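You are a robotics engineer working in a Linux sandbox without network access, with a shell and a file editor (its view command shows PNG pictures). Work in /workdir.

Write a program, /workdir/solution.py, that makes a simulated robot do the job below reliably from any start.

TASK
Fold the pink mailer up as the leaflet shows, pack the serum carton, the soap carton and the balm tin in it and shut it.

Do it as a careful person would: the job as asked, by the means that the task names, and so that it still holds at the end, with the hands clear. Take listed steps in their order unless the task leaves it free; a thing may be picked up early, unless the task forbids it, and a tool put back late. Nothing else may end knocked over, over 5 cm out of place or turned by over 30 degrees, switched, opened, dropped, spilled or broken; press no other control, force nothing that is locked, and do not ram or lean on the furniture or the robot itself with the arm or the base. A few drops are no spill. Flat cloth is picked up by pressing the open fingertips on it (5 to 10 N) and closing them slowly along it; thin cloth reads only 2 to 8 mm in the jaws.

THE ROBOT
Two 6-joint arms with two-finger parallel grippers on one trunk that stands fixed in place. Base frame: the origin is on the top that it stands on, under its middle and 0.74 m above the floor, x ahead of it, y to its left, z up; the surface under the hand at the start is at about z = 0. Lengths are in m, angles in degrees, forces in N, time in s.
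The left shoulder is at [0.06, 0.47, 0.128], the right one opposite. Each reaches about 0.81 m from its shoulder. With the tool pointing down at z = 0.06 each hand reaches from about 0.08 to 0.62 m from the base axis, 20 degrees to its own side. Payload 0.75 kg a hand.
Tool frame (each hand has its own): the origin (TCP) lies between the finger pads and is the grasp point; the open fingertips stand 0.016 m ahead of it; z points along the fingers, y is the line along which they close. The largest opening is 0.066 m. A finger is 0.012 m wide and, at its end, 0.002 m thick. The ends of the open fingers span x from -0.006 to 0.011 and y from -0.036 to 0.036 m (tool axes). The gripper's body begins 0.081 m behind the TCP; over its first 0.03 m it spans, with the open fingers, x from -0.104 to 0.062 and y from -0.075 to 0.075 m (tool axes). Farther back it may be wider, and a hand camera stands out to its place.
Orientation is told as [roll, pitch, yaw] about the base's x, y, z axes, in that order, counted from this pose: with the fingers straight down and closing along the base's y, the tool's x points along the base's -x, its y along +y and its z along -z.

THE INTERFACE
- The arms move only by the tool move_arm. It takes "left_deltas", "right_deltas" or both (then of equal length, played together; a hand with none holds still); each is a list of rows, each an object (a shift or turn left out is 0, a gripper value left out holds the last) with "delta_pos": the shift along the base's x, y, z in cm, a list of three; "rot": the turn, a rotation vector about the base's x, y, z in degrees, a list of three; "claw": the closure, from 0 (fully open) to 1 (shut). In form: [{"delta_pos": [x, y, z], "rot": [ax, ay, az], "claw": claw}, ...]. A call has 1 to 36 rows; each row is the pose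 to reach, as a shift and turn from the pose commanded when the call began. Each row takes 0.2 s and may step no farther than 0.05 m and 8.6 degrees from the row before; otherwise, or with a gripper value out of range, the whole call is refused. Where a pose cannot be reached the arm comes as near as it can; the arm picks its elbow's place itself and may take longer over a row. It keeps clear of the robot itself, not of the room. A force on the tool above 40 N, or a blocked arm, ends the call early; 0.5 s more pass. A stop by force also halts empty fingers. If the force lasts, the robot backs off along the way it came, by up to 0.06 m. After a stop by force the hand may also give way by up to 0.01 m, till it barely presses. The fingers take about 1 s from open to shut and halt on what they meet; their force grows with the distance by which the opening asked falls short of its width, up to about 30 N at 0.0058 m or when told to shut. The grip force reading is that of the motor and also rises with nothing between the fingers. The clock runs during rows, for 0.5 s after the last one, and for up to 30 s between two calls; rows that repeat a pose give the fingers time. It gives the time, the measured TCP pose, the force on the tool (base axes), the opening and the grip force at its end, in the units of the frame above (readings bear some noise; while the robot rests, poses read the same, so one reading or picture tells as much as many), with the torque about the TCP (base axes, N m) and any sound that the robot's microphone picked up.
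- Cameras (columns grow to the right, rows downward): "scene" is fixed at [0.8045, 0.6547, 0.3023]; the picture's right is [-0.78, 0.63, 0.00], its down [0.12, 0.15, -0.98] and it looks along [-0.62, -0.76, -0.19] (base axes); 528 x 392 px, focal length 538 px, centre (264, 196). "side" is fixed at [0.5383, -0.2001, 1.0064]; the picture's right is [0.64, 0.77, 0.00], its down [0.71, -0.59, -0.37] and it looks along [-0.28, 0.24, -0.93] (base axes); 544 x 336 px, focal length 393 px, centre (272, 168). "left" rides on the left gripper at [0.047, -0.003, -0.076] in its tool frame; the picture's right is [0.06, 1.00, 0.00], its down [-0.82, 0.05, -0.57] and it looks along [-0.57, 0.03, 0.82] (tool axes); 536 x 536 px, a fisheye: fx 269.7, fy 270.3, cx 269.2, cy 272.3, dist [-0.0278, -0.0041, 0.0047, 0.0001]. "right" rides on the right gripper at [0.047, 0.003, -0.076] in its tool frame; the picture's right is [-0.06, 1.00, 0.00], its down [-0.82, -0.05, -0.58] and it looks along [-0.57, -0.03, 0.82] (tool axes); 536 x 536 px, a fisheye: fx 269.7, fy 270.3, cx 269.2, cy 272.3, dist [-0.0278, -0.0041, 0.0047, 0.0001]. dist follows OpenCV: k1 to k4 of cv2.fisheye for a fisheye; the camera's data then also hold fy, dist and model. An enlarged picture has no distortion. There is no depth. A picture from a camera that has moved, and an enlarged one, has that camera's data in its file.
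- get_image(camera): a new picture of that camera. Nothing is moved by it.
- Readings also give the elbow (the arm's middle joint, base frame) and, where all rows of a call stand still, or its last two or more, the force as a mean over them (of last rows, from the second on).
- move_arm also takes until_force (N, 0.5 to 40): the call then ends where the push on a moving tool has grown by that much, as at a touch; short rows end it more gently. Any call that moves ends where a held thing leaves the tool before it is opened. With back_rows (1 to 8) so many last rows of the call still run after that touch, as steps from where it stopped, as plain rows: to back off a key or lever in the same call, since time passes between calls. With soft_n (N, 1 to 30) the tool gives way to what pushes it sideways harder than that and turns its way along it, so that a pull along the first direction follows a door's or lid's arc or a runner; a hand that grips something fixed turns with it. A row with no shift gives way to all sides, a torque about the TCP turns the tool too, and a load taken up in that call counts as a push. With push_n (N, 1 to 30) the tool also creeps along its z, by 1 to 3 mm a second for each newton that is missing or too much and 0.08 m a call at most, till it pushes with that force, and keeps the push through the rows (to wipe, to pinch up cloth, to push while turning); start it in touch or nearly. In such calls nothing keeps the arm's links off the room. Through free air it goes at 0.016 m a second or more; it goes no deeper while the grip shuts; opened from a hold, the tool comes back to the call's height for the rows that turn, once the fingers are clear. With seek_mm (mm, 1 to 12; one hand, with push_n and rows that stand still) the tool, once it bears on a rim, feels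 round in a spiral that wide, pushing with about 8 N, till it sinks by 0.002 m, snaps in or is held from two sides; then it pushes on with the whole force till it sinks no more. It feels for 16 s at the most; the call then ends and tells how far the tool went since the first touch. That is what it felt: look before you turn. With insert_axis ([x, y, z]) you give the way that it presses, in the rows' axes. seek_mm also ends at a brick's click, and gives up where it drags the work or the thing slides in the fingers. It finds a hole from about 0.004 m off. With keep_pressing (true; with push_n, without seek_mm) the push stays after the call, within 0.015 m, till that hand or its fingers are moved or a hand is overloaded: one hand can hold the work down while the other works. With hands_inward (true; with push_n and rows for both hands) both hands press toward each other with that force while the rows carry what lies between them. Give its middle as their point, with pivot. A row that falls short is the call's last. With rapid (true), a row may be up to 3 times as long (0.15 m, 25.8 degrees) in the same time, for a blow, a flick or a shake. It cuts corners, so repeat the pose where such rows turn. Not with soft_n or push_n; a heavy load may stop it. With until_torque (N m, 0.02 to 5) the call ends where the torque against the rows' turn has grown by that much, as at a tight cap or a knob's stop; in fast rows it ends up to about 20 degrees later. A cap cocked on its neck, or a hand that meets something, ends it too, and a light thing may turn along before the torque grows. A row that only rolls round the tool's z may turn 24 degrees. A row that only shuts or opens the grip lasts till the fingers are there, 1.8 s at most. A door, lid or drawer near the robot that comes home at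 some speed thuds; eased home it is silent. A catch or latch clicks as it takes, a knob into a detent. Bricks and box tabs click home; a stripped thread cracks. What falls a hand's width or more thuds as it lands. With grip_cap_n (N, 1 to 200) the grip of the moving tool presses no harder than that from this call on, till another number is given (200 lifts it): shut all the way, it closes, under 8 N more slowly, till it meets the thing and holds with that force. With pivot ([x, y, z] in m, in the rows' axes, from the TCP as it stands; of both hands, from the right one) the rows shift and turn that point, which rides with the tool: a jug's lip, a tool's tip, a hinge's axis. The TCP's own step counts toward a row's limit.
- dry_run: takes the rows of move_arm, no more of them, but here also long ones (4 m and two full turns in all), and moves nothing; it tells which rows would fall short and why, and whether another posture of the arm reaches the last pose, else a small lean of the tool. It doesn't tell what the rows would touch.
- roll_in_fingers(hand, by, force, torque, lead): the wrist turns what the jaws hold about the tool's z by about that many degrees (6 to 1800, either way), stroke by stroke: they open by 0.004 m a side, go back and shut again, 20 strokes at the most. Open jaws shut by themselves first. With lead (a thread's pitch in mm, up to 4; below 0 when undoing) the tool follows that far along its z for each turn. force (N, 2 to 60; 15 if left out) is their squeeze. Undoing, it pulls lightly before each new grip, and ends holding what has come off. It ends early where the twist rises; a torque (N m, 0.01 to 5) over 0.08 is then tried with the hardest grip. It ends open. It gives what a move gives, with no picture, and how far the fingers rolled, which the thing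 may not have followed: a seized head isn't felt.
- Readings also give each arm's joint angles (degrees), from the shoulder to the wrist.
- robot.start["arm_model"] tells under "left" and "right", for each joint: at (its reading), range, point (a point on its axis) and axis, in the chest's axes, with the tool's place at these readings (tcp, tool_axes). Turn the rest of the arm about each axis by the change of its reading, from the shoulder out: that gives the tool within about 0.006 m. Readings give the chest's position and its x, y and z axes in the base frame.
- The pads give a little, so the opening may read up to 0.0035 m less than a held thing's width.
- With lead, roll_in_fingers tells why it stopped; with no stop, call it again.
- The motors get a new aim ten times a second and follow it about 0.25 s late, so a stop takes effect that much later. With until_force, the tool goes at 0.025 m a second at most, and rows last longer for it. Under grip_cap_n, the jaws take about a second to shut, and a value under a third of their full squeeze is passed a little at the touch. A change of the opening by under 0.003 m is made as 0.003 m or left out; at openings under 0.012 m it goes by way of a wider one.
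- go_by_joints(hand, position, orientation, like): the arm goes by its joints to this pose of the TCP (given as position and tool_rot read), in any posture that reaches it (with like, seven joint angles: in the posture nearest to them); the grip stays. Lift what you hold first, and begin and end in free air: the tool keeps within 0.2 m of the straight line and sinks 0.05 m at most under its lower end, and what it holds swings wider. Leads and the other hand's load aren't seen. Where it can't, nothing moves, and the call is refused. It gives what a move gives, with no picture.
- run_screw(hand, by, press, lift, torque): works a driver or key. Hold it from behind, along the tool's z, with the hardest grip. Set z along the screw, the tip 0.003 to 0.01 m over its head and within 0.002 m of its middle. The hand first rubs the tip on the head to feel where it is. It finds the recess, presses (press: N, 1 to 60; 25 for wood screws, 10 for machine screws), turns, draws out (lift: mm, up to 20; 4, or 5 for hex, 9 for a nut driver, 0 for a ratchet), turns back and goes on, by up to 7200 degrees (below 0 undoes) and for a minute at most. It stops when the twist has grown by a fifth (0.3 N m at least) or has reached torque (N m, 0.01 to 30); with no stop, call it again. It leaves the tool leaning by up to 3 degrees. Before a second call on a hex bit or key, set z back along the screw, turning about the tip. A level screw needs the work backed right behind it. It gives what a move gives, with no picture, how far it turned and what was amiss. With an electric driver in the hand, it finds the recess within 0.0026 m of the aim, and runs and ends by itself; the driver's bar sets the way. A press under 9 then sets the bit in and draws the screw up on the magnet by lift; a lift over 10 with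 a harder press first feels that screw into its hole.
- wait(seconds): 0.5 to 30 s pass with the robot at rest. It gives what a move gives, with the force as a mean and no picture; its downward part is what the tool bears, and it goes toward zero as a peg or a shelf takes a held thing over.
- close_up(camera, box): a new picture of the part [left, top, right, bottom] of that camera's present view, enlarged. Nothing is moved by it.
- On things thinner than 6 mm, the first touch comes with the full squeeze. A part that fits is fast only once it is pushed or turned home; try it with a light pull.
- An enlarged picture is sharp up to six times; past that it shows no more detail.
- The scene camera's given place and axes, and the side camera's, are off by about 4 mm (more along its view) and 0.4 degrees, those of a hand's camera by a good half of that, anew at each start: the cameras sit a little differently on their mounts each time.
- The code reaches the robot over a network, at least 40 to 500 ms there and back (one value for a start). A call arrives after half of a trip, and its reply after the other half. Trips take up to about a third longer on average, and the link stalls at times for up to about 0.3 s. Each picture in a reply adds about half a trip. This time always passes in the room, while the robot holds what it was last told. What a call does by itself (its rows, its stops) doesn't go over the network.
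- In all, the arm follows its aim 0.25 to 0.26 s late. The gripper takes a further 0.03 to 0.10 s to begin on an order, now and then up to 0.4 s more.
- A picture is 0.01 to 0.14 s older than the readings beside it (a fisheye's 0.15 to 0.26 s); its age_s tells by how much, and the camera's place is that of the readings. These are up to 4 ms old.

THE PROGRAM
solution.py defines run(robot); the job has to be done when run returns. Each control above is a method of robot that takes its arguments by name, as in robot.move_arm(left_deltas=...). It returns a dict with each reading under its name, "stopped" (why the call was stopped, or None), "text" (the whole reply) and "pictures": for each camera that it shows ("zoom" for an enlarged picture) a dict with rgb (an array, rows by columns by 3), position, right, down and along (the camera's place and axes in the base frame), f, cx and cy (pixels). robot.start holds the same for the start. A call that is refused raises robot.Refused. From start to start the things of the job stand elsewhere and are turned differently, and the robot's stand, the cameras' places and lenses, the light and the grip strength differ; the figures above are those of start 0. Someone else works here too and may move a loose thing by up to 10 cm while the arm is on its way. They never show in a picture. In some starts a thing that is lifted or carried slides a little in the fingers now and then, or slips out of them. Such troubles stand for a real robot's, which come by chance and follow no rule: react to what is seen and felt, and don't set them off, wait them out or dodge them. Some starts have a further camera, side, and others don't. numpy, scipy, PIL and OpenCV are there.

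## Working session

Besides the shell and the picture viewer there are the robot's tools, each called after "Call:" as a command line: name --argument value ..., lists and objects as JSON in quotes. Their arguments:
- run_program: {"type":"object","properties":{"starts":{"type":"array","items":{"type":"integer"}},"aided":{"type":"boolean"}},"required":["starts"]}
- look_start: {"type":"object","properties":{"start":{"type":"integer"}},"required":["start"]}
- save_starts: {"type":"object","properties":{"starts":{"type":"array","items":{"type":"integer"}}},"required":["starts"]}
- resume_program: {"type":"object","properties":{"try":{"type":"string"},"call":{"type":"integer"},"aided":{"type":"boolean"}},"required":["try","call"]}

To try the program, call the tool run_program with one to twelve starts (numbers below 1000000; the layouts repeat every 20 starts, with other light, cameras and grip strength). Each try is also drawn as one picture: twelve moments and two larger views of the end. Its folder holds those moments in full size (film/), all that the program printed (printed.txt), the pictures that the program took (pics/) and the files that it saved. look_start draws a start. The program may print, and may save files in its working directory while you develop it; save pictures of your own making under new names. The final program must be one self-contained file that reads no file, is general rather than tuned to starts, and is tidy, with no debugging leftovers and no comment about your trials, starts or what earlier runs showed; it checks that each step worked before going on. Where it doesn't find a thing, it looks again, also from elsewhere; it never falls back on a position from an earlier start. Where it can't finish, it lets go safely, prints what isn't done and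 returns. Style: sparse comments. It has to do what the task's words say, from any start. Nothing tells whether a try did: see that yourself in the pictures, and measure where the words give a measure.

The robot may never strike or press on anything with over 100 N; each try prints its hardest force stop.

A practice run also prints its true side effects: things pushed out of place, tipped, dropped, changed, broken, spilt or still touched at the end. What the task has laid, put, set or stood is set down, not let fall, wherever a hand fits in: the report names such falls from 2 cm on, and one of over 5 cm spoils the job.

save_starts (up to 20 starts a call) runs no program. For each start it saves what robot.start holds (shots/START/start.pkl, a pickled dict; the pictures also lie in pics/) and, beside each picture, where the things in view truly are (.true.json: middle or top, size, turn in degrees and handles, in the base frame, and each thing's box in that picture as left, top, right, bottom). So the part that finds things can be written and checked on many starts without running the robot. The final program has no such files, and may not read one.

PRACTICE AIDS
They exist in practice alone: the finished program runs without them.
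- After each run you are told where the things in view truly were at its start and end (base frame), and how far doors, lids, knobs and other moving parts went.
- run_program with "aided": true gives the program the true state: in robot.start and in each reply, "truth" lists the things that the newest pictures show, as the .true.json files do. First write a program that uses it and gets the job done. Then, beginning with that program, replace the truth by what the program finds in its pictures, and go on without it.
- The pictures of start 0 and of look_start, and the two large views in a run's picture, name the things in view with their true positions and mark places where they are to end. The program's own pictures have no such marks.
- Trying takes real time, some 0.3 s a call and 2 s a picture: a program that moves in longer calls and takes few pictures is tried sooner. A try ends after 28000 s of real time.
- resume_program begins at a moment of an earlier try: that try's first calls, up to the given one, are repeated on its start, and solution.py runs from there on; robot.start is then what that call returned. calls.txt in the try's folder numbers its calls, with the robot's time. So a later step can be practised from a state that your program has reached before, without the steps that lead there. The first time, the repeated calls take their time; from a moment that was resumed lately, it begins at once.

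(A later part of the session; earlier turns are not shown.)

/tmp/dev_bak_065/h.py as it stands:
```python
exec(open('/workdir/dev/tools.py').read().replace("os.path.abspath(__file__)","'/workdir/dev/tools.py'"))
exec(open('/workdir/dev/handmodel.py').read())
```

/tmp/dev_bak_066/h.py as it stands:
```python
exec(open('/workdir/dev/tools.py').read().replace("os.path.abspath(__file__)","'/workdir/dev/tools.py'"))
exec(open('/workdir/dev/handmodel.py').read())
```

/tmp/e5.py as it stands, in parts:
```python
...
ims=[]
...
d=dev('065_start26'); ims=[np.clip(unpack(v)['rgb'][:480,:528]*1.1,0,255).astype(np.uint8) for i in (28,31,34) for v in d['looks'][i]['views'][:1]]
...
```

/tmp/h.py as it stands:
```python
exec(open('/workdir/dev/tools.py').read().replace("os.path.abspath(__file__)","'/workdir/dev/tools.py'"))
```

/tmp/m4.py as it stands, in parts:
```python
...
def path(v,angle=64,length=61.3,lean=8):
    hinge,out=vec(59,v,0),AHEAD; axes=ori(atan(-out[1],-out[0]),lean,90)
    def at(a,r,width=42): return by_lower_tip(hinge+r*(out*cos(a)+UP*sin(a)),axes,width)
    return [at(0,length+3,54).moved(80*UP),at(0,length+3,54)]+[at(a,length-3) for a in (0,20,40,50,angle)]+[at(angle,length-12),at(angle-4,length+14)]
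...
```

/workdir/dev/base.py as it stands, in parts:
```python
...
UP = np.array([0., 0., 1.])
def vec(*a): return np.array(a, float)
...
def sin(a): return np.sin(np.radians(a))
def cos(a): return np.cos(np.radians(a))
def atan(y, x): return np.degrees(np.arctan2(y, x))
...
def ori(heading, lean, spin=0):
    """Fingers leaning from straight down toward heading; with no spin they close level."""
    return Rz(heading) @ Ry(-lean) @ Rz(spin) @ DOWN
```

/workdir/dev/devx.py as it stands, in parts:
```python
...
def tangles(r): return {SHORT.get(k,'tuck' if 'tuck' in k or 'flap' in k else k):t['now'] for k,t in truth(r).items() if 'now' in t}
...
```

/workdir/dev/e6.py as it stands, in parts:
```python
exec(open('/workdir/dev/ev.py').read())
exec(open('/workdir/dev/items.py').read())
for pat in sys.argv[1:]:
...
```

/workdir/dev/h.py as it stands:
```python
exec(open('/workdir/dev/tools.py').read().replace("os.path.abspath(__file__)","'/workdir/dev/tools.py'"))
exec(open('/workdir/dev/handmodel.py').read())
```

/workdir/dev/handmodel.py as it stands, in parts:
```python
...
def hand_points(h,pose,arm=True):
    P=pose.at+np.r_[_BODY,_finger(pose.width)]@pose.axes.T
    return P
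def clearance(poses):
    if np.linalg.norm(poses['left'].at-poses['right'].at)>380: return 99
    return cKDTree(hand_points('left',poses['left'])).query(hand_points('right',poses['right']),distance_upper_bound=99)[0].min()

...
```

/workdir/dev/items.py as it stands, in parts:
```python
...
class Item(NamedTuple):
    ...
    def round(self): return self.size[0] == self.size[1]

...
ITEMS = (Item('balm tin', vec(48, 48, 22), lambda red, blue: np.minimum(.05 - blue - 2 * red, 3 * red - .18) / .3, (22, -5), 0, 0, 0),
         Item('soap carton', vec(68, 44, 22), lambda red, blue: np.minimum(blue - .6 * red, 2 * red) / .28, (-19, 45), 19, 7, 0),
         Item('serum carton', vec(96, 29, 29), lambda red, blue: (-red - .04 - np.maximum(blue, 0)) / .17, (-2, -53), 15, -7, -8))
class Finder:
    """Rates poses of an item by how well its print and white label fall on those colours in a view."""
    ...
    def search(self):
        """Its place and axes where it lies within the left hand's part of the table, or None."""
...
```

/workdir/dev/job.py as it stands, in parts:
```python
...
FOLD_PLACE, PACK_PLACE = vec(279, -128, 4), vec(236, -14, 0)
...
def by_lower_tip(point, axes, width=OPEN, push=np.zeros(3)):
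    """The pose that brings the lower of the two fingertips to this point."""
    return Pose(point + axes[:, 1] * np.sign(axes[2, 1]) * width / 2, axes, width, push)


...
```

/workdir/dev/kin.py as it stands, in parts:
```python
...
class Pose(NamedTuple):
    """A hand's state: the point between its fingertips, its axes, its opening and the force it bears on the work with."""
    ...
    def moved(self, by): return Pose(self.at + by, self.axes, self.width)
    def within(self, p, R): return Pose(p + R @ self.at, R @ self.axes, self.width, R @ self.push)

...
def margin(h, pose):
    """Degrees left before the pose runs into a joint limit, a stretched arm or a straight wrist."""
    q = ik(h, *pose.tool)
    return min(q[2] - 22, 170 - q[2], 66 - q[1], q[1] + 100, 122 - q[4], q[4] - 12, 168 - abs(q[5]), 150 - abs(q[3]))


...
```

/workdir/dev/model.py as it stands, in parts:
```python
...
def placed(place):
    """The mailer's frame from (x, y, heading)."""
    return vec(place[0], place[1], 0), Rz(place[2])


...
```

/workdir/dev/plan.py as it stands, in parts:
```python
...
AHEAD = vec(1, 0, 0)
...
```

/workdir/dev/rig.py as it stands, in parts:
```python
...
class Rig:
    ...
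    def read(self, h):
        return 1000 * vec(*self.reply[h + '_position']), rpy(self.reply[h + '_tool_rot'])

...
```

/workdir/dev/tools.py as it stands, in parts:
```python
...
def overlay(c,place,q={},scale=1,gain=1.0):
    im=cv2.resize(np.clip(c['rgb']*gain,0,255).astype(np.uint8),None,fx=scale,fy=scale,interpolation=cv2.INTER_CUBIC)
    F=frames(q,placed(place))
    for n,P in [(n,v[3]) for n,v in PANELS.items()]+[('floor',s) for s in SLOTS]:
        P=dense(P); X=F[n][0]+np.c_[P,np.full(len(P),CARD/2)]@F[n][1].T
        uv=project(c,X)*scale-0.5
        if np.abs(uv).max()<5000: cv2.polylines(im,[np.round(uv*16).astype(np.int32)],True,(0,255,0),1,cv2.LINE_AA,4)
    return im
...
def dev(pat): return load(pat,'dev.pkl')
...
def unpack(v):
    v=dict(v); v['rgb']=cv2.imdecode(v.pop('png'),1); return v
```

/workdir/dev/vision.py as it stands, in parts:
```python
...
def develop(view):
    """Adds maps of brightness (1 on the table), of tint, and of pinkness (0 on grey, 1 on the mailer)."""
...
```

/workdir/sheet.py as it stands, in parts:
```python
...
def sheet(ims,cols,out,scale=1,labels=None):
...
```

```bash
cd /workdir; python3 - <<'E'
import re
s=open('dev/items.py').read()
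s=s.replace("lambda red, blue: np.minimum(blue - .6 * red, 2 * red) / .28","lambda red, blue: np.min([blue - .6 * red + .07, 2 * red, blue - .02], 0) / .25")
open('dev/items.py','w').write(s)
E
cat > /tmp/s80.py <<'E'
exec(open('/workdir/dev/h.py').read())
rows=[]
Finder.on_board0=Finder.on_board
for f in sorted(glob.glob('runs/06[79]_start*')):
    pat=os.path.basename(f); d=dev(pat)
    for L in d['looks']:
        if L['tag']!='item': continue
        v=develop(unpack(L['views'][0])); z=L['poses']['left'][0][2]
        for it in ITEMS:
            T=L['truth'].get(it.name)
            if not T: continue
            c=np.array(T['centre'])*1000+np.r_[L['gauge'][:2],0]
            F=Finder(it,v); res=[]
            cl=F.climb; F.climb=lambda *a:(res.append(cl(*a)),res[-1])[1]
            F.search()
            good=[r for r,p,R in res if np.linalg.norm((p-c)[:2])<12]; bad=[(r,np.linalg.norm((p-c)[:2])) for r,p,R in res if np.linalg.norm((p-c)[:2])>=12]
            rows.append((pat[4:],L['call'],it.name[:3],it.name==L['names'][0],round(z),max(good+[0]),*max(bad+[(0,0)])))
pickle.dump(rows,open('/tmp/rows.pkl','wb'))
for n in ('bal','soa','ser'):
    print(n,'wins by wrong pose:')
    for r in sorted([r for r in rows if r[2]==n and r[6]>r[5]],key=lambda r:-r[6])[:12]: print('  ',r[:5],'%.2f %.2f d%.0f'%r[5:])
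    print('  asked, lowest',[(r[0][5:],r[4],round(r[5],2)) for r in sorted([r for r in rows if r[2]==n and r[3] and r[5]>.3],key=lambda r:r[5])[:14]])
E
time python3 /tmp/s80.py
```

```text
bal wins by wrong pose:
   ('start69', 406, 'bal', False, 149) 0.00 0.18 d293
   ('start79', 511, 'bal', False, 149) 0.00 0.18 d291
   ('start69', 381, 'bal', False, 149) 0.00 0.17 d295
   ('start78', 398, 'bal', False, 150) 0.00 0.17 d275
   ('start67', 416, 'bal', False, 150) 0.00 0.17 d252
   ('start78', 429, 'bal', False, 151) 0.00 0.17 d273
   ('start73', 491, 'bal', False, 150) 0.00 0.16 d304
   ('start78', 490, 'bal', False, 150) 0.00 0.16 d288
   ('start78', 471, 'bal', False, 149) 0.00 0.16 d208
   ('start72', 405, 'bal', False, 149) 0.00 0.16 d283
   ('start71', 449, 'bal', False, 149) 0.00 0.16 d298
   ('start78', 564, 'bal', False, 150) 0.00 0.16 d261
  asked, lowest [('77', 149, np.float64(0.58)), ('70', 149, np.float64(0.61)), ('73', 149, np.float64(0.7)), ('74', 150, np.float64(0.71)), ('67', 149, np.float64(0.72)), ('72', 149, np.float64(0.73)), ('69', 150, np.float64(0.73)), ('69', 150, np.float64(0.74)), ('76', 150, np.float64(0.76)), ('78', 150, np.float64(0.77)), ('60', 149, np.float64(0.78)), ('62', 148, np.float64(0.79)), ('63', 149, np.float64(0.81)), ('79', 150, np.float64(0.81))]
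soa wins by wrong pose:
   ('start62', 345, 'soa', False, 107) 0.00 0.51 d13
   ('start67', 410, 'soa', False, 106) 0.45 0.50 d13
   ('start79', 536, 'soa', False, 56) 0.00 0.37 d18
   ('start67', 444, 'soa', False, 56) 0.00 0.37 d102
   ('start79', 533, 'soa', False, 149) 0.00 0.37 d105
   ('start79', 516, 'soa', False, 54) 0.00 0.37 d108
   ('start79', 511, 'soa', False, 149) 0.00 0.35 d100
   ('start66', 399, 'soa', False, 54) 0.00 0.34 d113
   ('start71', 480, 'soa', False, 55) 0.00 0.33 d109
   ('start78', 429, 'soa', True, 151) 0.00 0.33 d111
   ('start78', 490, 'soa', True, 150) 0.00 0.32 d100
   ('start60', 378, 'soa', False, 56) 0.00 0.31 d116
  asked, lowest [('78', 151, np.float64(0.34)), ('78', 150, np.float64(0.43)), ('78', 151, np.float64(0.51)), ('78', 150, np.float64(0.55)), ('78', 150, np.float64(0.58)), ('78', 150, np.float64(0.58)), ('78', 109, np.float64(0.63)), ('78', 151, np.float64(0.64)), ('64', 56, np.float64(0.65)), ('78', 152, np.float64(0.66)), ('78', 109, np.float64(0.66)), ('78', 107, np.float64(0.66)), ('78', 111, np.float64(0.66)), ('78', 106, np.float64(0.66))]
ser wins by wrong pose:
   ('start73', 466, 'ser', False, 55) 0.43 0.59 d85
   ('start72', 379, 'ser', False, 54) 0.00 0.53 d86
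   ('start76', 360, 'ser', False, 56) 0.49 0.52 d86
   ('start79', 466, 'ser', False, 55) 0.00 0.52 d93
   ('start72', 408, 'ser', False, 55) 0.00 0.52 d13
   ('start78', 437, 'ser', False, 151) 0.00 0.52 d12
   ('start73', 494, 'ser', False, 53) 0.51 0.51 d15
   ('start64', 335, 'ser', False, 148) 0.00 0.51 d51
   ('start62', 325, 'ser', False, 55) 0.00 0.51 d88
   ('start64', 363, 'ser', False, 151) 0.00 0.51 d49
   ('start65', 351, 'ser', False, 56) 0.48 0.51 d86
   ('start78', 498, 'ser', False, 150) 0.00 0.51 d13
  asked, lowest [('66', 151, np.float64(0.42)), ('79', 149, np.float64(0.48)), ('61', 149, np.float64(0.56)), ('60', 151, np.float64(0.58)), ('63', 149, np.float64(0.58)), ('69', 149, np.float64(0.59)), ('79', 151, np.float64(0.6)), ('79', 120, np.float64(0.61)), ('72', 150, np.float64(0.63)), ('67', 149, np.float64(0.63)), ('64', 150, np.float64(0.63)), ('69', 108, np.float64(0.64)), ('66', 150, np.float64(0.64)), ('66', 113, np.float64(0.65))]
real	0m54.667s
user	0m53.643s
sys	0m0.568s
```

```bash
cd /workdir; ./tr "'069_start68',71,112,full=True" | cut -c1-260; cat dev/handmodel.py; grep -E "^lift_front|=====" /tmp/story.txt | cut -c1-250
```

```text
71    see [ 278.5 -124.3    2.3] 
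72 lift_front/hold_for_front/hold/pin/land:911 |L [-16 -22 136] d[1.5 0.3 1.7] F[-1 5 -1] P[0 0 0] w0.0 |R [36 -135 136] d[1.6 -0.2 1.4] F[0 0 0] P[0 0 0] w0.0
73 lift_front/hold_for_front/hold/pin/land:912 |L [-17 -21 12] d[0.7 1.1 0.9] F[1 -1 0] P[0 0 0] w0.0 |R [36 -135 137] d[2.1 0.1 2. ] F[0 -1 -1] P[0 0 0] w0.0
74 ft_front/hold_for_front/hold/pin/land/settle:285 |L [-19 -22 9] d[-0.6 0.2 -2.5] F[-1 5 0] P[0 0 0] w0.0 |R [36 -135 137] d[2.2 0.2 2.2] F[1 1 -1] P[0 0 0] w0.0
75 ft_front/hold_for_front/hold/pin/land/settle:285 |L [-19 -21 6] d[-0.7 1.3 -4.8] F[0 -3 -1] P[0 0 0] w0.0 |R [36 -135 137] d[2.2 0.2 2.4] F[0 0 0] P[0 0 0] w0.0
76 lift_front/hold_for_front/hold/pin/land:914 |L [-18 -22 5] d[0.2 -0.5 2.2] F[-1 6 11] P[0 0 -3] w0.0 |R [37 -135 138] d[2.5 0.2 2.6] F[0 1 -1] P[0 0 0] w0.0
77 lift_front/hold_for_front/hold/pin:923 |L [-18 -23 4] d[-0.4 -0.3 -0.4] F[0 0 27] P[0 0 -20] w0.0 |R [37 -135 138] d[2.5 0.3 2.8] F[1 0 -1] P[0 0 0] w0.0
79    see [ 278.9 -124.6    2.2] 
80 lift_front/lift/land:911 |L [-19 -23 4] d[-0.3 -0.3 -0.4] F[-1 1 27] P[0 0 -20] w0.0 |R [98 -29 83] d[1.6 -0.6 -0.9] F[-2 -2 0] P[0 0 0] w53.6
81 lift_front/lift/land:912 |L [-19 -23 4] d[-0.3 -0.3 -0.4] F[0 1 27] P[0 0 -20] w0.0 |R [98 -27 10] d[1.1 0.6 -1.1] F[1 0 0] P[0 0 0] w53.6
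82 lift_front/lift/land/settle:285 |L [-19 -23 4] d[-0.3 -0.3 -0.4] F[0 1 27] P[0 0 -20] w0.0 |R [96 -29 7] d[-0.9 -0.8 -3.8] F[3 2 -1] P[0 0 0] w53.6
83 lift_front/lift/land/settle:285 |L [-19 -23 4] d[-0.3 -0.3 -0.4] F[-2 1 26] P[0 0 -20] w0.0 |R [96 -29 11] d[-0.1 -1.1 0.3] F[0 0 -2] P[0 0 0] w53.6
84 lift_front/lift/land:914 |L [-19 -23 4] d[-0.3 -0.3 -0.4] F[0 -1 26] P[0 0 -20] w0.0 |R [96 -29 4] d[-0.5 -0.8 1.2] F[0 -1 9] P[0 0 -3] w53.3
85 lift_front/lift:945 |L [-19 -23 4] d[-0.3 -0.3 -0.4] F[0 0 26] P[0 0 -20] w0.0 |R [95 -28 6] d[-1.3 0.1 1.5] F[-2 -2 0] P[0 0 0] w53.6
86 lift_front/lift:946 |L [-19 -23 4] d[-0.3 -0.3 -0.4] F[0 -1 26] P[0 0 -20] w0.0 |R [99 -30 6] d[2. -1.9 1.8] F[0 -1 0] P[0 0 0] w41.8
87 lift_front/lift:907 |L [-18 -23 3] d[-0.2 -0.2 -0.9] F[-12 0 24] P[10 0 -20] w0.0 |R [97 -28 4] d[0.7 -0.4 0.3] F[17 1 3] P[-15 0 -1] w43.7
88 lift_front/lift:907 |L [-18 -22 4] d[0.6 -0.1 -0.4] F[-5 -2 23] P[5 0 -20] w0.0 |R [47 -27 32] d[-18.7 1.1 -22.4] F[2 2 0] P[-7 0 -13] w41.4
89 lift_front/lift:907 |L [-18 -23 4] d[0.5 -0.2 -0.2] F[0 -2 25] P[0 0 -20] w0.0 |R [76 -28 71] d[-0.2 -0.4 2.7] F[-2 -2 -1] P[0 0 0] w41.4
90 lift_front/see/rise:901 |L [-18 -23 4] d[0.5 -0.2 -0.2] F[1 -1 24] P[0 0 -20] w0.0 |R [76 -28 135] d[-0.1 -0.3 -0.5] F[0 1 0] P[0 0 0] w41.4
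91 lift_front/see:1207 |L [-18 -22 4] d[0.5 -0.1 -0.2] F[-1 0 25] P[0 0 -20] w0.0 |R [27 -164 160] d[1.6 1.1 -0.3] F[1 1 0] P[0 0 0] w65.9
93    see [ 279.5 -124.6    2.2] 
94 lift_front/lift/land:911 |L [-19 -22 4] d[0.5 -0.1 -0.1] F[1 -2 23] P[0 0 -20] w0.0 |R [99 -29 84] d[2. -1.5 0.5] F[-3 -2 0] P[0 0 0] w54.0
95 lift_front/lift/land:912 |L [-19 -22 4] d[0.5 -0.1 -0.2] F[0 -3 25] P[0 0 -20] w0.0 |R [98 -29 10] d[1.3 -0.7 -0.4] F[1 1 1] P[0 0 0] w54.0
96 lift_front/lift/land/settle:285 |L [-19 -22 4] d[0.5 -0.1 -0.2] F[-1 -2 25] P[0 0 -20] w0.0 |R [96 -29 9] d[-0.1 -0.9 -1.8] F[2 2 -1] P[0 0 0] w54.0
97 lift_front/lift/land/settle:285 |L [-19 -22 4] d[0.5 -0.1 -0.2] F[0 -1 24] P[0 0 -20] w0.0 |R [98 -28 12] d[1. 0.2 1.5] F[-2 0 -2] P[0 0 0] w54.0
98 lift_front/lift/land:914 |L [-19 -22 4] d[0.5 -0.1 -0.3] F[0 -2 24] P[0 0 -20] w0.0 |R [96 -27 4] d[-0.2 0.9 1.1] F[0 -1 8] P[0 0 -3] w53.6
99 lift_front/lift:945 |L [-19 -22 4] d[0.5 -0.1 -0.3] F[0 -3 24] P[0 0 -20] w0.0 |R [97 -26 4] d[0.1 1.9 -0.1] F[0 1 7] P[0 0 0] w53.6
100 lift_front/lift:946 |L [-19 -22 4] d[0.5 -0.1 -0.2] F[1 -1 24] P[0 0 -20] w0.0 |R [98 -27 4] d[1.8 1.1 0.2] F[0 1 0] P[0 0 0] w42.2
101 lift_front/lift:907 |L [-18 -22 3] d[0.7 0. -0.8] F[-12 -6 23] P[11 0 -20] w0.0 |R [97 -27 4] d[0.2 1.2 -0.3] F[16 -1 6] P[-16 0 -1] w44.0
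102 lift_front/lift:907 |L [-19 -22 5] d[0.3 0.3 0.5] F[-2 1 4] P[5 0 -20] w0.0 |R [94 -29 13] d[28.2 -0.7 -41.3] F[0 0 0] P[-8 0 -14] w41.8 M[-4.1 0.1 -0.8] STOP stopped in row 7 (left hand): the force on the tool passed i
103 let_go/limit_grip:268 |L [-19 -22 5] d[0. 0. 0.] F[-1 1 0] P[0 0 0] w0.0 |R [94 -29 13] d[0.1 0.1 -0.1] F[-1 0 0] P[0 0 0] w41.8 M[-4.1 0.1 -0.8]
104 let_go:1519 |L [-15 -24 10] d[3.4 -2.2 5.5] F[2 -2 3] P[0 0 0] w15.5 |R [94 -29 13] d[0.1 0.1 -0.2] F[-1 0 1] P[0 0 0] w41.8 M[-5.9 1.7 -1.1]
105 let_go:1520 |L [-53 2 138] d[1.7 -1.4 -2.1] F[0 0 -2] P[0 0 0] w15.9 |R [94 -29 13] d[0.1 0.1 -0.4] F[-1 -2 0] P[0 0 0] w41.8 M[-6.3 3.1 -1. ]
106 let_go/limit_grip:268 |L [-54 2 140] d[1.4 -1.4 0.1] F[0 -3 -1] P[0 0 0] w15.9 |R [94 -29 13] d[0.1 0.1 -0.5] F[0 0 1] P[0 0 0] w41.8 M[-6.3 3.1 -1. ]
107 let_go:1519 |L [-54 2 141] d[1.1 -1.4 0.6] F[1 -3 -1] P[0 0 0] w15.9 |R [93 -30 13] d[-0.8 -0.9 0. ] F[0 0 0] P[0 0 0] w57.7 M[-6.3 3.1 -1. ]
108 let_go:1520 |L [-54 1 141] d[0.9 -1.7 1.4] F[1 -2 -1] P[0 0 0] w15.9 |R [103 -28 139] d[-0.5 0.2 -1.3] F[-1 0 -2] P[0 0 0] w57.7 M[-6.3 3.1 -1. ]
109 see/jump:204 |L [-54 1 142] d[0.8 -1.7 1.6] F[1 -2 1] P[0 0 0] w15.9 |R [101 -30 141] d[-2.9 -2. 0.8] F[-2 -2 -1] P[0 0 0] w57.7 M[-6.3 3.1 -1. ]
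110 see:1207 |L [-54 1 143] d[0.5 -1.7 2.8] F[0 -3 0] P[0 0 0] w15.9 |R [25 -164 161] d[0.4 1.4 0.6] F[3 1 1] P[0 0 0] w64.0 M[-6.3 3.1 -1. ]
112    see [ 273.5 -122.4    1.2] 
from scipy.spatial import cKDTree
def _box(x0,x1,y0,y1,z0,z1,st=8):
    g=[np.linspace(a,b,max(2,int(abs(b-a)/st)+1)) for a,b in ((x0,x1),(y0,y1),(z0,z1))]
    P=np.stack(np.meshgrid(*g,indexing='ij'),-1); m=np.ones(P.shape[:3],bool); m[1:-1,1:-1,1:-1]=False
    return P[m]
_BODY=np.r_[_box(-33,33,-75,75,-112,-88),_box(15,58,-11,11,-104,-80),_box(-125,-72,-25,25,-148,-97),_box(-72,-30,-15,15,-150,-125),_box(-32,32,-32,32,-245,-112,12)]
def _finger(w):
    out=[]
    for z in np.arange(0,-89,-4.):
        x0,x1=-np.interp(-z,[0,58],[5,31]),np.interp(-z,[0,58],[5,24]); y0=w/2+np.interp(-z,[0,58],[0,5.5]); y1=w/2+np.interp(-z,[0,45],[2,24])
        out+=[(x,y*s,z) for x in np.linspace(x0,x1,4) for y in (y0,y1) for s in (1,-1)]
    return np.array(out)
def hand_points(h,pose,arm=True):
    P=pose.at+np.r_[_BODY,_finger(pose.width)]@pose.axes.T
    return P
def clearance(poses):
    if np.linalg.norm(poses['left'].at-poses['right'].at)>380: return 99
    return cKDTree(hand_points('left',poses['left'])).query(hand_points('right',poses['right']),distance_upper_bound=99)[0].min()

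def panel_points(angles,place,least=8):
    F=frames(angles,placed(place)); out=[]; names=[]
    for n,v in PANELS.items():
        P=v[3]; g=np.stack(np.meshgrid(np.arange(P[:,0].min(),P[:,0].max()+.1,4),np.arange(P[:,1].min(),P[:,1].max()+.1,4)),-1).reshape(-1,2)
        g=np.array([p for p in g if cv2.pointPolygonTest(P.astype(np.float32),tuple(map(float,p)),True)>-.5]+list(P))
        X=F[n][0]+np.c_[g,np.full(len(g),1.5)]@F[n][1].T; X=X[X[:,2]>least]; out+=list(X); names+=[n]*len(X)
    return np.array(out).reshape(-1,3),names
===== 069_start68 gauge [-0.3  1.6 -0.4]
lift_front              71 93 f0.97 front -0/0 | 112 f0.99 front -0/0 | 139 f0.99 front 0/0 | 167 f0.99 front 1/1 | 213 f0.99 front 0/0 102:STOP(lift_front/lift,in row 7 (left hand): the force on th) LETGO 129:STOP(lift_front/lift,in row 8 (left hand
===== 069_start69 gauge [-1.5 -0.7  0.1]
lift_front              57 77 f0.93 front 20/20 
===== 069_start70 gauge [-0.8  1.2 -0.1]
lift_front              71 91 f0.95 front 9/9 | 103 f0.96 front 32/32 
===== 069_start71 gauge [-2.3 -1.6  0.3]
lift_front              57 84 f0.99 front -1/0 | 111 f0.98 front -1/0 | 134 f0.96 front 5/6 | 148 f0.97 front 29/29 74:STOP(lift_front/lift,in row 9 (left hand): the force on th) LETGO 101:STOP(lift_front/lift,in row 11 (left hand): the force on t) L
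===== 069_start72 gauge [3.7 0.9 0.4]
lift_front              57 84 f0.99 front -0/0 | 105 f0.95 front 7/7 | 119 f0.93 front 31/30 74:STOP(lift_front/lift,in row 8 (left hand): the force on th) LETGO
===== 069_start73 gauge [ 3.9  0.8 -0.4]
lift_front              56 83 f0.99 front 0/0 | 111 f0.97 front 1/1 | 139 f0.95 front 1/1 | 180 f0.94 front 29/28 73:STOP(lift_front/lift,in row 8 (left hand): the force on th) LETGO 101:STOP(lift_front/lift,in row 7 (left hand): the force on th) LET
===== 069_start74 gauge [-1.7  2.9  0.3]
lift_front              57 79 f0.93 front 10/10 | 93 f0.92 front 31/31 
===== 069_start75 gauge [3.4 3.3 0.5]
lift_front              57 84 f1.00 front -0/0 | 112 f1.00 front 0/1 | 134 f0.94 front 9/10 | 148 f0.97 front 33/33 74:STOP(lift_front/lift,in row 10 (left hand): the force on t) LETGO 102:STOP(lift_front/lift,in row 6 (left hand): the force on th) L
===== 069_start76 gauge [ 2.1 -1.9 -0.1]
lift_front              75 95 f0.96 front 19/19 
===== 069_start77 gauge [4.1 3.9 1.1]
lift_front              71 93 f0.97 front 19/19 
===== 069_start78 gauge [-1.6  0.7  0. ]
lift_front              74 96 f0.98 front 10/10 | 108 f0.99 front 31/31 
===== 069_start79 gauge [-5.5  2.9  0.6]
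lift_front              74 100 f0.99 front -0/0 | 127 f0.99 front 1/1 | 150 f0.92 front 28/27 90:STOP(lift_front/lift,in row 8 (left hand): the force on th) LETGO 117:STOP(lift_front/lift,in row 7 (left hand): the force on th) LETGO
```

```bash
cd /workdir; cat > /tmp/m5.py <<'E'
exec(open('/workdir/dev/h.py').read())
F=placed(FOLD_PLACE)
def path(v,angle=64,length=61.3,lean=8,w=42):
    hinge,out=vec(59,v,0),AHEAD; axes=ori(atan(-out[1],-out[0]),lean,90)
    def at(a,r,width=w): return by_lower_tip(hinge+r*(out*cos(a)+UP*sin(a)),axes,width)
    return [at(0,length+3,w+12).moved(80*UP),at(0,length+3,w+12)]+[at(a,length-3) for a in (0,30,50,angle)]+[at(angle,length-12),at(angle-4,length+14)]
for lean_r,w in ((8,42),(12,30)):
  T=cKDTree(np.concatenate([hand_points('right',R) for R in path(-28,lean=lean_r,w=w)]))
  for u in (10,20,30):
    res=[]
    for head in range(-90,-9,10):
      for lean in range(34,59,3):
        for spin in range(-180,180,15):
          P=Pose(vec(u,-22,4),ori(head,lean,spin),0)
          X=hand_points('left',P); low=X[((X-P.at)@P.axes[:,2]<-40),2].min()
          if low<12: continue
          m=min(margin('left',P.moved(z*UP).within(*placed(FOLD_PLACE+[7,-7,0]))) for z in (0,60,130))
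          if m<0: continue
          res.append((round(T.query(X,distance_upper_bound=60)[0].min(),0),head,lean,spin,round(m),round(low)))
    print(lean_r,w,u,[tuple(map(int,r)) for r in sorted(res,key=lambda r:-min(r[0],60))[:8]])
E
time python3 /tmp/m5.py
```

```text
8 42 10 [(13, -40, 34, 165, 7, 13), (12, -40, 37, -135, 12, 18), (11, -60, 46, -30, 10, 14), (10, -50, 46, -30, 18, 14), (10, -30, 43, -45, 8, 15), (9, -30, 43, 45, 10, 15), (8, -50, 34, 165, 5, 13), (8, -40, 34, -180, 6, 15)]
8 42 20 [(6, -40, 34, 165, 5, 13), (5, -70, 46, -30, 4, 14), (5, -60, 46, -30, 9, 14), (5, -50, 43, -120, 17, 13), (5, -50, 43, 60, 18, 13), (5, -40, 34, -135, 0, 21), (5, -40, 37, -135, 12, 18), (5, -40, 43, -120, 14, 13)]
8 42 30 [(5, -40, 37, -135, 10, 18), (3, -70, 43, -120, 9, 13), (3, -60, 40, -120, 18, 17), (3, -50, 43, -120, 17, 13), (3, -50, 43, 60, 17, 13), (3, -40, 43, -120, 13, 13), (3, -40, 43, -45, 13, 15), (3, -40, 43, 60, 14, 13)]
12 30 10 [(22, -50, 46, -30, 18, 14), (22, -40, 34, 165, 7, 13), (22, -40, 37, -135, 12, 18), (21, -30, 43, -120, 9, 13), (21, -30, 43, 60, 10, 13), (20, -50, 43, -120, 18, 13), (20, -40, 34, -180, 6, 15), (20, -40, 43, -120, 14, 13)]
12 30 20 [(16, -40, 34, 165, 5, 13), (16, -40, 37, -135, 12, 18), (13, -50, 46, -30, 18, 14), (13, -30, 43, -120, 9, 13), (13, -30, 43, -75, 7, 13), (13, -30, 43, -45, 6, 15), (13, -30, 43, 60, 10, 13), (12, -60, 46, -30, 9, 14)]
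12 30 30 [(9, -40, 34, 165, 2, 13), (9, -40, 37, -135, 10, 18), (9, -30, 43, -45, 5, 15), (8, -60, 43, -120, 13, 13), (8, -60, 46, -30, 9, 14), (8, -50, 43, -120, 17, 13), (8, -50, 43, 60, 17, 13), (8, -40, 43, -120, 13, 13)]
real	0m13.393s
user	0m13.253s
sys	0m0.093s
```

```bash
cd /workdir; cat > /tmp/m6.py <<'E'
exec(open('/workdir/dev/h.py').read())
F=placed(FOLD_PLACE)
def path(v,end,angle=64,length=61.3,w=42):
    hinge,out=vec(59,v,0),AHEAD
    def at(a,r,width=w): return by_lower_tip(hinge+r*(out*cos(a)+UP*sin(a)),ori(180,np.interp(a,[12,64],[8,end]),90),width)
    return [at(0,length+3,w+12).moved(80*UP),at(0,length+3,w+12).moved(40*UP),at(0,length+3,w+12)]+[at(a,length-3) for a in (0,20,30,40,50,angle)]+[at(angle,length-12),at(angle-4,length+14)]
for end in (8,24,32):
  for u in (10,15,20,25):
    for o in ((-35,38,90),(-40,42,90)):
      P=Pose(vec(u,-22,4),ori(*o),0); X=hand_points('left',P)
      print(end,u,o,[round(clearance({'left':P.within(*F),'right':R.within(*F)})) for R in path(-28,end)],'low %.0f'%X[((X-P.at)@P.axes[:,2]<-40),2].min(),
        'm %.0f'%min(margin('left',P.moved(z*UP).within(*placed(FOLD_PLACE+d))) for z in (0,60) for d in ([7,-7,0],[18,-18,-7])),'mR %.0f'%min(margin('right',R.within(*F)) for R in path(-28,end)))
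E
python3 /tmp/m6.py
```

```text
8 10 (-35, 38, 90) [27, 14, 5, 6, 3, 4, 5, 7, 2, 3, 10] low 24 m 10 mR 35
8 10 (-40, 42, 90) [31, 19, 8, 9, 2, 6, 9, 9, 5, 3, 16] low 19 m 13 mR 35
8 15 (-35, 38, 90) [23, 11, 4, 4, 3, 3, 1, 6, 3, 3, 6] low 24 m 10 mR 35
8 15 (-40, 42, 90) [27, 15, 4, 4, 3, 5, 6, 8, 3, 4, 12] low 19 m 13 mR 35
8 20 (-35, 38, 90) [19, 7, 1, 2, 2, 2, 1, 3, 3, 1, 4] low 24 m 9 mR 35
8 20 (-40, 42, 90) [24, 13, 3, 4, 1, 2, 4, 8, 4, 1, 8] low 19 m 13 mR 35
8 25 (-35, 38, 90) [15, 5, 2, 3, 1, 2, 2, 3, 2, 1, 3] low 24 m 9 mR 35
8 25 (-40, 42, 90) [21, 10, 4, 4, 2, 4, 2, 4, 1, 3, 5] low 19 m 13 mR 35
24 10 (-35, 38, 90) [27, 14, 5, 6, 6, 13, 20, 21, 14, 12, 25] low 24 m 10 mR 29
24 10 (-40, 42, 90) [31, 19, 8, 9, 8, 17, 25, 26, 20, 17, 30] low 19 m 13 mR 29
24 15 (-35, 38, 90) [23, 11, 4, 4, 2, 9, 16, 17, 10, 8, 21] low 24 m 10 mR 29
24 15 (-40, 42, 90) [27, 15, 4, 4, 5, 14, 22, 22, 16, 14, 26] low 19 m 13 mR 29
24 20 (-35, 38, 90) [19, 7, 1, 2, 3, 6, 14, 12, 6, 4, 17] low 24 m 9 mR 29
24 20 (-40, 42, 90) [24, 13, 3, 4, 4, 11, 19, 18, 12, 9, 22] low 19 m 13 mR 29
24 25 (-35, 38, 90) [15, 5, 2, 3, 3, 6, 12, 9, 4, 2, 13] low 24 m 9 mR 29
24 25 (-40, 42, 90) [21, 10, 4, 4, 3, 9, 16, 14, 9, 6, 19] low 19 m 13 mR 29
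32 10 (-35, 38, 90) [27, 14, 5, 6, 8, 19, 30, 27, 22, 19, 32] low 24 m 10 mR 20
32 10 (-40, 42, 90) [31, 19, 8, 9, 11, 23, 34, 32, 28, 24, 37] low 19 m 13 mR 20
32 15 (-35, 38, 90) [23, 11, 4, 4, 4, 15, 26, 22, 18, 15, 28] low 24 m 10 mR 20
32 15 (-40, 42, 90) [27, 15, 4, 4, 7, 20, 31, 27, 24, 20, 33] low 19 m 13 mR 20
32 20 (-35, 38, 90) [19, 7, 1, 2, 1, 11, 21, 18, 15, 11, 24] low 24 m 9 mR 20
32 20 (-40, 42, 90) [24, 13, 3, 4, 5, 16, 26, 23, 20, 17, 29] low 19 m 13 mR 20
32 25 (-35, 38, 90) [15, 5, 2, 3, 2, 9, 17, 14, 10, 7, 20] low 24 m 9 mR 20
32 25 (-40, 42, 90) [21, 10, 4, 4, 4, 13, 22, 19, 16, 13, 25] low 19 m 13 mR 20
```

```bash
cd /workdir; cat > /tmp/m6.py <<'E'
exec(open('/workdir/dev/h.py').read())
F=placed(FOLD_PLACE)
def path(v,lean,angle=64,length=61.3):
    hinge,out=vec(59,v,0),AHEAD; w=6/sin(lean)
    def at(a,r,width=w): return by_lower_tip(hinge+r*(out*cos(a)+UP*sin(a)),ori(180,lean,90),width)
    return [at(0,length+3,w+12).moved(80*UP),at(0,length+3,w+12).moved(40*UP),at(0,length+3,w+12)]+[at(a,length-3) for a in (0,20,30,40,50,angle)]+[at(angle,length-12),at(angle-4,length+14)]
for end in (14,18,22):
  for u in (15,20,25,30):
    for o in ((-35,38,90),(-40,42,90)):
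      P=Pose(vec(u,-22,4),ori(*o),0); X=hand_points('left',P)
      print(end,u,o,[round(clearance({'left':P.within(*F),'right':R.within(*F)})) for R in path(-28,end)],'low %.0f'%X[((X-P.at)@P.axes[:,2]<-40),2].min(),
        'm %.0f'%min(margin('left',P.moved(z*UP).within(*placed(FOLD_PLACE+d))) for z in (0,60) for d in ([7,-7,0],[18,-18,-7])),'mR %.0f'%min(margin('right',R.within(*F)) for R in path(-28,end)))
E
python3 /tmp/m6.py
```

```text
14 15 (-35, 38, 90) [42, 29, 19, 19, 14, 16, 16, 16, 15, 11, 25] low 24 m 10 mR 30
14 15 (-40, 42, 90) [47, 33, 22, 23, 18, 20, 21, 21, 20, 14, 30] low 19 m 13 mR 30
14 20 (-35, 38, 90) [38, 25, 14, 14, 10, 12, 12, 14, 10, 9, 21] low 24 m 9 mR 30
14 20 (-40, 42, 90) [43, 29, 18, 18, 13, 16, 17, 19, 16, 13, 26] low 19 m 13 mR 30
14 25 (-35, 38, 90) [33, 21, 9, 10, 6, 8, 9, 13, 7, 6, 16] low 24 m 9 mR 30
14 25 (-40, 42, 90) [38, 26, 13, 13, 9, 13, 15, 16, 12, 11, 22] low 19 m 13 mR 30
14 30 (-35, 38, 90) [29, 17, 6, 6, 1, 5, 7, 12, 3, 2, 13] low 24 m 8 mR 30
14 30 (-40, 42, 90) [34, 22, 8, 9, 7, 10, 12, 15, 8, 6, 18] low 19 m 12 mR 30
18 15 (-35, 38, 90) [51, 40, 28, 28, 25, 26, 26, 24, 23, 17, 33] low 24 m 10 mR 27
18 15 (-40, 42, 90) [56, 43, 31, 32, 29, 30, 30, 30, 28, 21, 38] low 19 m 13 mR 27
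18 20 (-35, 38, 90) [46, 35, 23, 23, 20, 22, 22, 21, 19, 15, 29] low 24 m 9 mR 27
18 20 (-40, 42, 90) [51, 40, 27, 27, 24, 26, 26, 26, 24, 18, 34] low 19 m 13 mR 27
18 25 (-35, 38, 90) [42, 31, 18, 19, 16, 18, 18, 19, 14, 13, 24] low 24 m 9 mR 27
18 25 (-40, 42, 90) [46, 36, 22, 22, 20, 22, 23, 23, 20, 17, 29] low 19 m 13 mR 27
18 30 (-35, 38, 90) [37, 27, 14, 14, 12, 13, 14, 17, 10, 9, 20] low 24 m 8 mR 27
18 30 (-40, 42, 90) [42, 32, 17, 18, 15, 18, 20, 21, 15, 14, 25] low 19 m 12 mR 27
22 15 (-35, 38, 90) [57, 49, 36, 36, 35, 35, 35, 33, 30, 22, 40] low 24 m 10 mR 23
22 15 (-40, 42, 90) [62, 53, 40, 40, 38, 39, 39, 38, 35, 27, 45] low 19 m 13 mR 23
22 20 (-35, 38, 90) [53, 45, 31, 31, 30, 31, 31, 29, 26, 20, 35] low 24 m 9 mR 23
22 20 (-40, 42, 90) [57, 49, 35, 35, 34, 35, 35, 34, 30, 24, 40] low 19 m 13 mR 23
22 25 (-35, 38, 90) [48, 41, 26, 26, 26, 27, 27, 26, 21, 19, 31] low 24 m 9 mR 23
22 25 (-40, 42, 90) [53, 45, 30, 30, 29, 31, 31, 31, 26, 23, 36] low 19 m 13 mR 23
22 30 (-35, 38, 90) [43, 37, 21, 22, 22, 23, 23, 23, 17, 15, 26] low 24 m 8 mR 23
22 30 (-40, 42, 90) [48, 41, 25, 25, 25, 27, 28, 28, 22, 20, 31] low 19 m 12 mR 23
```

```bash
cd /workdir; grep -A16 "start75" /tmp/story.txt | cut -c1-330 | tail -4; ./tr "'069_start75',250,300,full=False" | cut -c1-230 | head -50
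```

```text
square                  39  
lift_front              75 95 f0.96 front 19/19 
fold_front              95 104 f0.97 front 96/96 
lift_back_ear_right    104 127 f0.92 baea- 23/24 
250 lift_side/see/rise:901 |L [0 171 132] d[-0.1 -2.3 -2.5] F[0 0 -1] P[0 0 0] w41.5
251 lift_side/see:1207 |L [26 163 159] d[1.4 -1.7 -1. ] F[2 -3 1] P[0 0 0] w65.9
253    see [ 263.6 -125.7   -2.2] 
254 crease_side/raise_side:1033 |L [7 213 82] d[-0.9 -1.8 0.5] F[1 -1 -1] P[0 0 0] w40.3
255 crease_side/raise_side:1034 |L [7 215 23] d[-1.5 0.5 1.6] F[0 -1 2] P[0 0 0] w40.3
256 crease_side/raise_side/along_side:907 |L [7 58 115] d[-0.8 0.2 -0.8] F[-1 2 1] P[0 -2 -1] w40.3 |R [-25 -37 4] d[-0.1 -1.4 -0.2] F[0 -2 28] P[0 2 -24] w0.0 in+=56 to+=9 ou+=75
257 crease_side/raise_side/along_side:907 |L [8 159 81] d[0.2 -0.9 0.7] F[1 -2 0] P[0 0 0] w64.9 |R [-25 -37 4] d[-0.1 -1.4 -0.3] F[-1 0 33] P[0 0 -24] w0.0 in+=30 to+=1 ou+=35
258 crease_side/crease_top:1041 |L [9 138 55] d[0.6 -0.1 1.1] F[-2 1 -1] P[0 0 0] w64.9
259 crease_side/crease_top/settle:285 |L [8 137 54] d[0.5 -1.1 0.3] F[-2 2 1] P[0 0 0] w64.9
260 crease_side/crease_top/settle:285 |L [8 138 54] d[0.2 -0.3 -0.4] F[1 -2 -1] P[0 0 0] w64.9
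261 crease_side/crease_top/along_side:907 |L [7 69 94] d[-0.6 0.4 -1.5] F[-1 4 2] P[0 -3 -1] w65.0 |R [-25 -37 4] d[-0.1 -1.4 -0.2] F[-1 -3 29] P[0 2 -24] w0.0 to+=3 ou+=91
262 crease_side/crease_top/along_side:907 |L [8 58 84] d[-0.5 -1.1 -5.1] F[1 3 16] P[0 -4 -14] w63.8 |R [-25 -37 4] d[-0.2 -1.4 -0.3] F[0 -3 33] P[0 3 -24] w0.0 in+=39 to+=66 frea+=117 front=85
263 crease_side/crease_top/along_side:907 |L [8 57 76] d[-0.1 3. 5.5] F[-4 -1 25] P[0 9 -13] w64.6 |R [-25 -37 3] d[0. -1.5 -0.4] F[1 9 33] P[0 -7 -24] w0.0 in+=27 to+=76 frea+=110 ou+=88
264 crease_side/crease_top/along_side:907 |L [7 124 67] d[-0.6 -1.1 0.1] F[1 -2 0] P[0 0 0] w66.0 |R [-25 -38 4] d[-0.1 -1.5 -0.2] F[-1 1 27] P[0 0 -24] w0.0 in+=31 to+=41 ou+=38 frea+=94
265 crease_side/crease_top:1047 |L [7 183 135] d[-0.7 -2. -1.5] F[1 -1 2] P[0 0 0] w66.0
266 crease_side/see:1207 |L [26 166 160] d[1.4 0.8 0.2] F[-2 3 -1] P[0 0 0] w66.0
268    see [ 263.6 -125.7   -2.2] 
269 close_side/hold_back_wall/see/rise:901 |R [-25 -38 134] d[0.2 -1.4 -0.8] F[0 -1 -1] P[0 0 0] w0.0
270 close_side/hold_back_wall/see:1207 |R [27 -165 161] d[2.2 -0.4 1.2] F[2 1 1] P[0 0 0] w66.0
272    see [ 263.2 -126.    -2.2] 
273 close_side/hold_back_wall/raise_back_wall:996 |R [-66 -95 91] d[1.6 -0.8 0.4] F[0 0 1] P[0 0 0] w23.4
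274 close_side/hold_back_wall/raise_back_wall:997 |R [-68 -95 46] d[0.1 -0.4 0.2] F[0 -1 1] P[0 0 0] w23.4
275 close_side/hold_back_wall/raise_back_wall:999 |R [-68 -95 45] d[0.3 -0.4 -0.9] F[-1 0 3] P[0 0 0] w1.8 baea-=90
276 close_side/hold_back_wall/raise_back_wall:1000 |R [-10 -97 6] d[4.4 -2.2 -2.2] F[3 0 12] P[0 0 -14] w1.8 M[1.8 4. 3.5] baea-=85 back=90
277 close_side/hold_back_wall/raise_back_wall:1007 |R [-13 -96 6] d[1.8 -2. -5.1] F[3 1 2] P[0 0 -14] w1.8 M[-0.3 3.5 3. ]
278 close_side/hold_back_wall/raise_back_wall:1007 |R [-13 -97 6] d[1.6 -2.1 -7.9] F[1 1 0] P[0 0 -14] w1.8 M[-0.3 3.2 3. ]
279 close_side/hold_back_wall/raise_back_wall:1007 |R [-15 -98 9] d[0. -3.4 -8. ] F[1 1 -1] P[0 0 -14] w1.9 M[-2.3 2. 3.2]
280 close_side/hold_back_wall/raise_back_wall:1007 |R [-15 -98 9] d[0. -3.4 -8.1] F[0 0 0] P[0 0 -14] w1.9 M[-2.3 2. 3.2]
282    see [ 260.3 -125.7    1.3] 
283    see [ 260.3 -125.7    1.3] 
284 e_side/hold_back_wall/release/leave_back_ear:1010 |R [-19 -95 17] d[-0.6 0.8 0. ] F[0 0 -2] P[0 0 0] w21.8 baea-=87 back=39
285 e_side/hold_back_wall/release/leave_back_ear:1011 |R [-3 -98 91] d[0.5 -2.1 -1.4] F[0 1 -2] P[0 0 0] w21.8
286 close_side/hold_back_wall/see/rise:901 |R [-3 -97 135] d[0.4 -1.4 0.2] F[1 0 0] P[0 0 0] w21.8
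287 close_side/hold_back_wall/see:1207 |R [24 -166 161] d[-0.8 -0.6 0.6] F[2 2 1] P[0 0 0] w65.8
289    see [ 261.9 -124.     1. ] 
290    see [ 261.9 -124.     1. ] 
291 close_side/hold_back_wall/see:1211 |R [40 -166 213] d[-0.1 -1. -2.1] F[-2 0 -2] P[0 0 0] w65.8
293    see [ 261.9 -124.     1. ] 
294    see [ 261.9 -124.     1. ] 
296    see [ 261.9 -124.     1. ] 
297    see [ 261.9 -124.     1. ] 
299    see [ 261.9 -124.     1. ] 
300    see [ 261.9 -124.     1. ] 
```

```bash
cd /workdir; cat > /tmp/s75.py <<'E'
exec(open('/workdir/dev/h.py').read())
d=dev('069_start75'); ims=[]
for L in d['looks']:
    if L['tag']=='mailer' and L['call'] in (282,283,289):
        print(L['call'],L['fit'],L['got'],{k:np.round(np.array(t['centre'])*1000) for k,t in L['fresh'].items()},tangles({'truth':L['fresh'].values()}))
        for v in L['views']:
            v=unpack(v); ims.append(overlay(v,*L['got'],gain=1.3))
sheet(ims,3,'/workdir/v/a.png',1)
E
python3 /tmp/s75.py
```

```text
Traceback (most recent call last):
  File "/tmp/s75.py", line 5, in <module>
    print(L['call'],L['fit'],L['got'],{k:np.round(np.array(t['centre'])*1000) for k,t in L['fresh'].items()},tangles({'truth':L['fresh'].values()}))
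                                                           ~^^^^^^^^^^
KeyError: 'centre'
```

View /workdir/v/a.png

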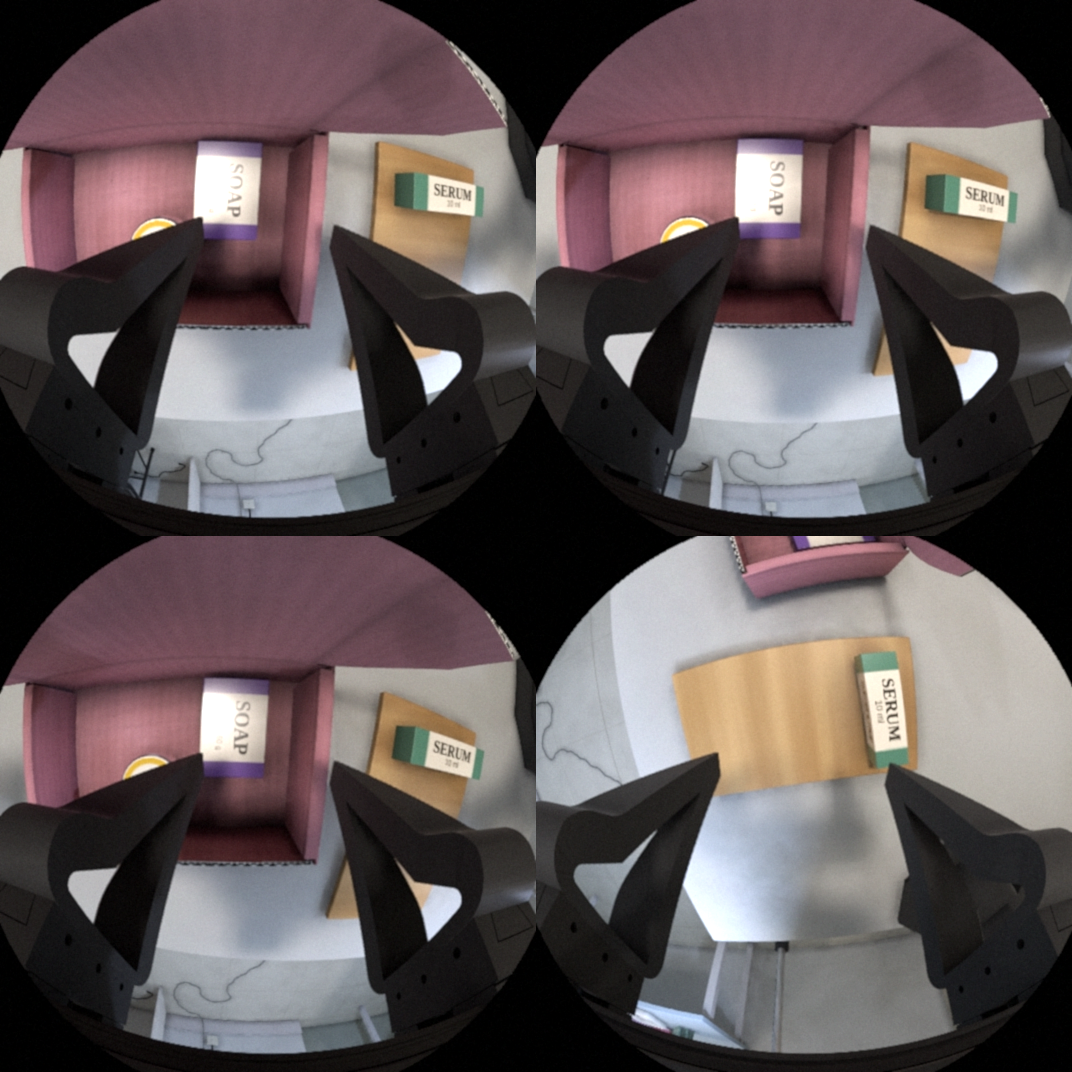

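```bash
cd /workdir; cat > /tmp/s75.py <<'E'
exec(open('/workdir/dev/h.py').read())
d=dev('069_start75'); ims=[]
for L in d['looks']:
    if L['tag']=='mailer' and L['call'] in (282,283,289):
        print(L['call'],L['fit'],L['got'],{k:np.round(np.array(t.get('centre',t.get('pivot')))*1000) for k,t in L['fresh'].items()},tangles({'truth':L['fresh'].values()}))
        for v in L['views']:
            v=unpack(v); ims.append(overlay(v,*L['got'],gain=1.3))
sheet(ims,3,'/workdir/v/a.png',1)
E
python3 /tmp/s75.py
```

```text
Traceback (most recent call last):
  File "/tmp/s75.py", line 5, in <module>
    print(L['call'],L['fit'],L['got'],{k:np.round(np.array(t.get('centre',t.get('pivot')))*1000) for k,t in L['fresh'].items()},tangles({'truth':L['fresh'].values()}))
                                                  ~~~~~~~~~~~~~~~~~~~~~~~~~~~~~~~~~~~~~~~~^~~~~
TypeError: unsupported operand type(s) for *: 'NoneType' and 'int'
```

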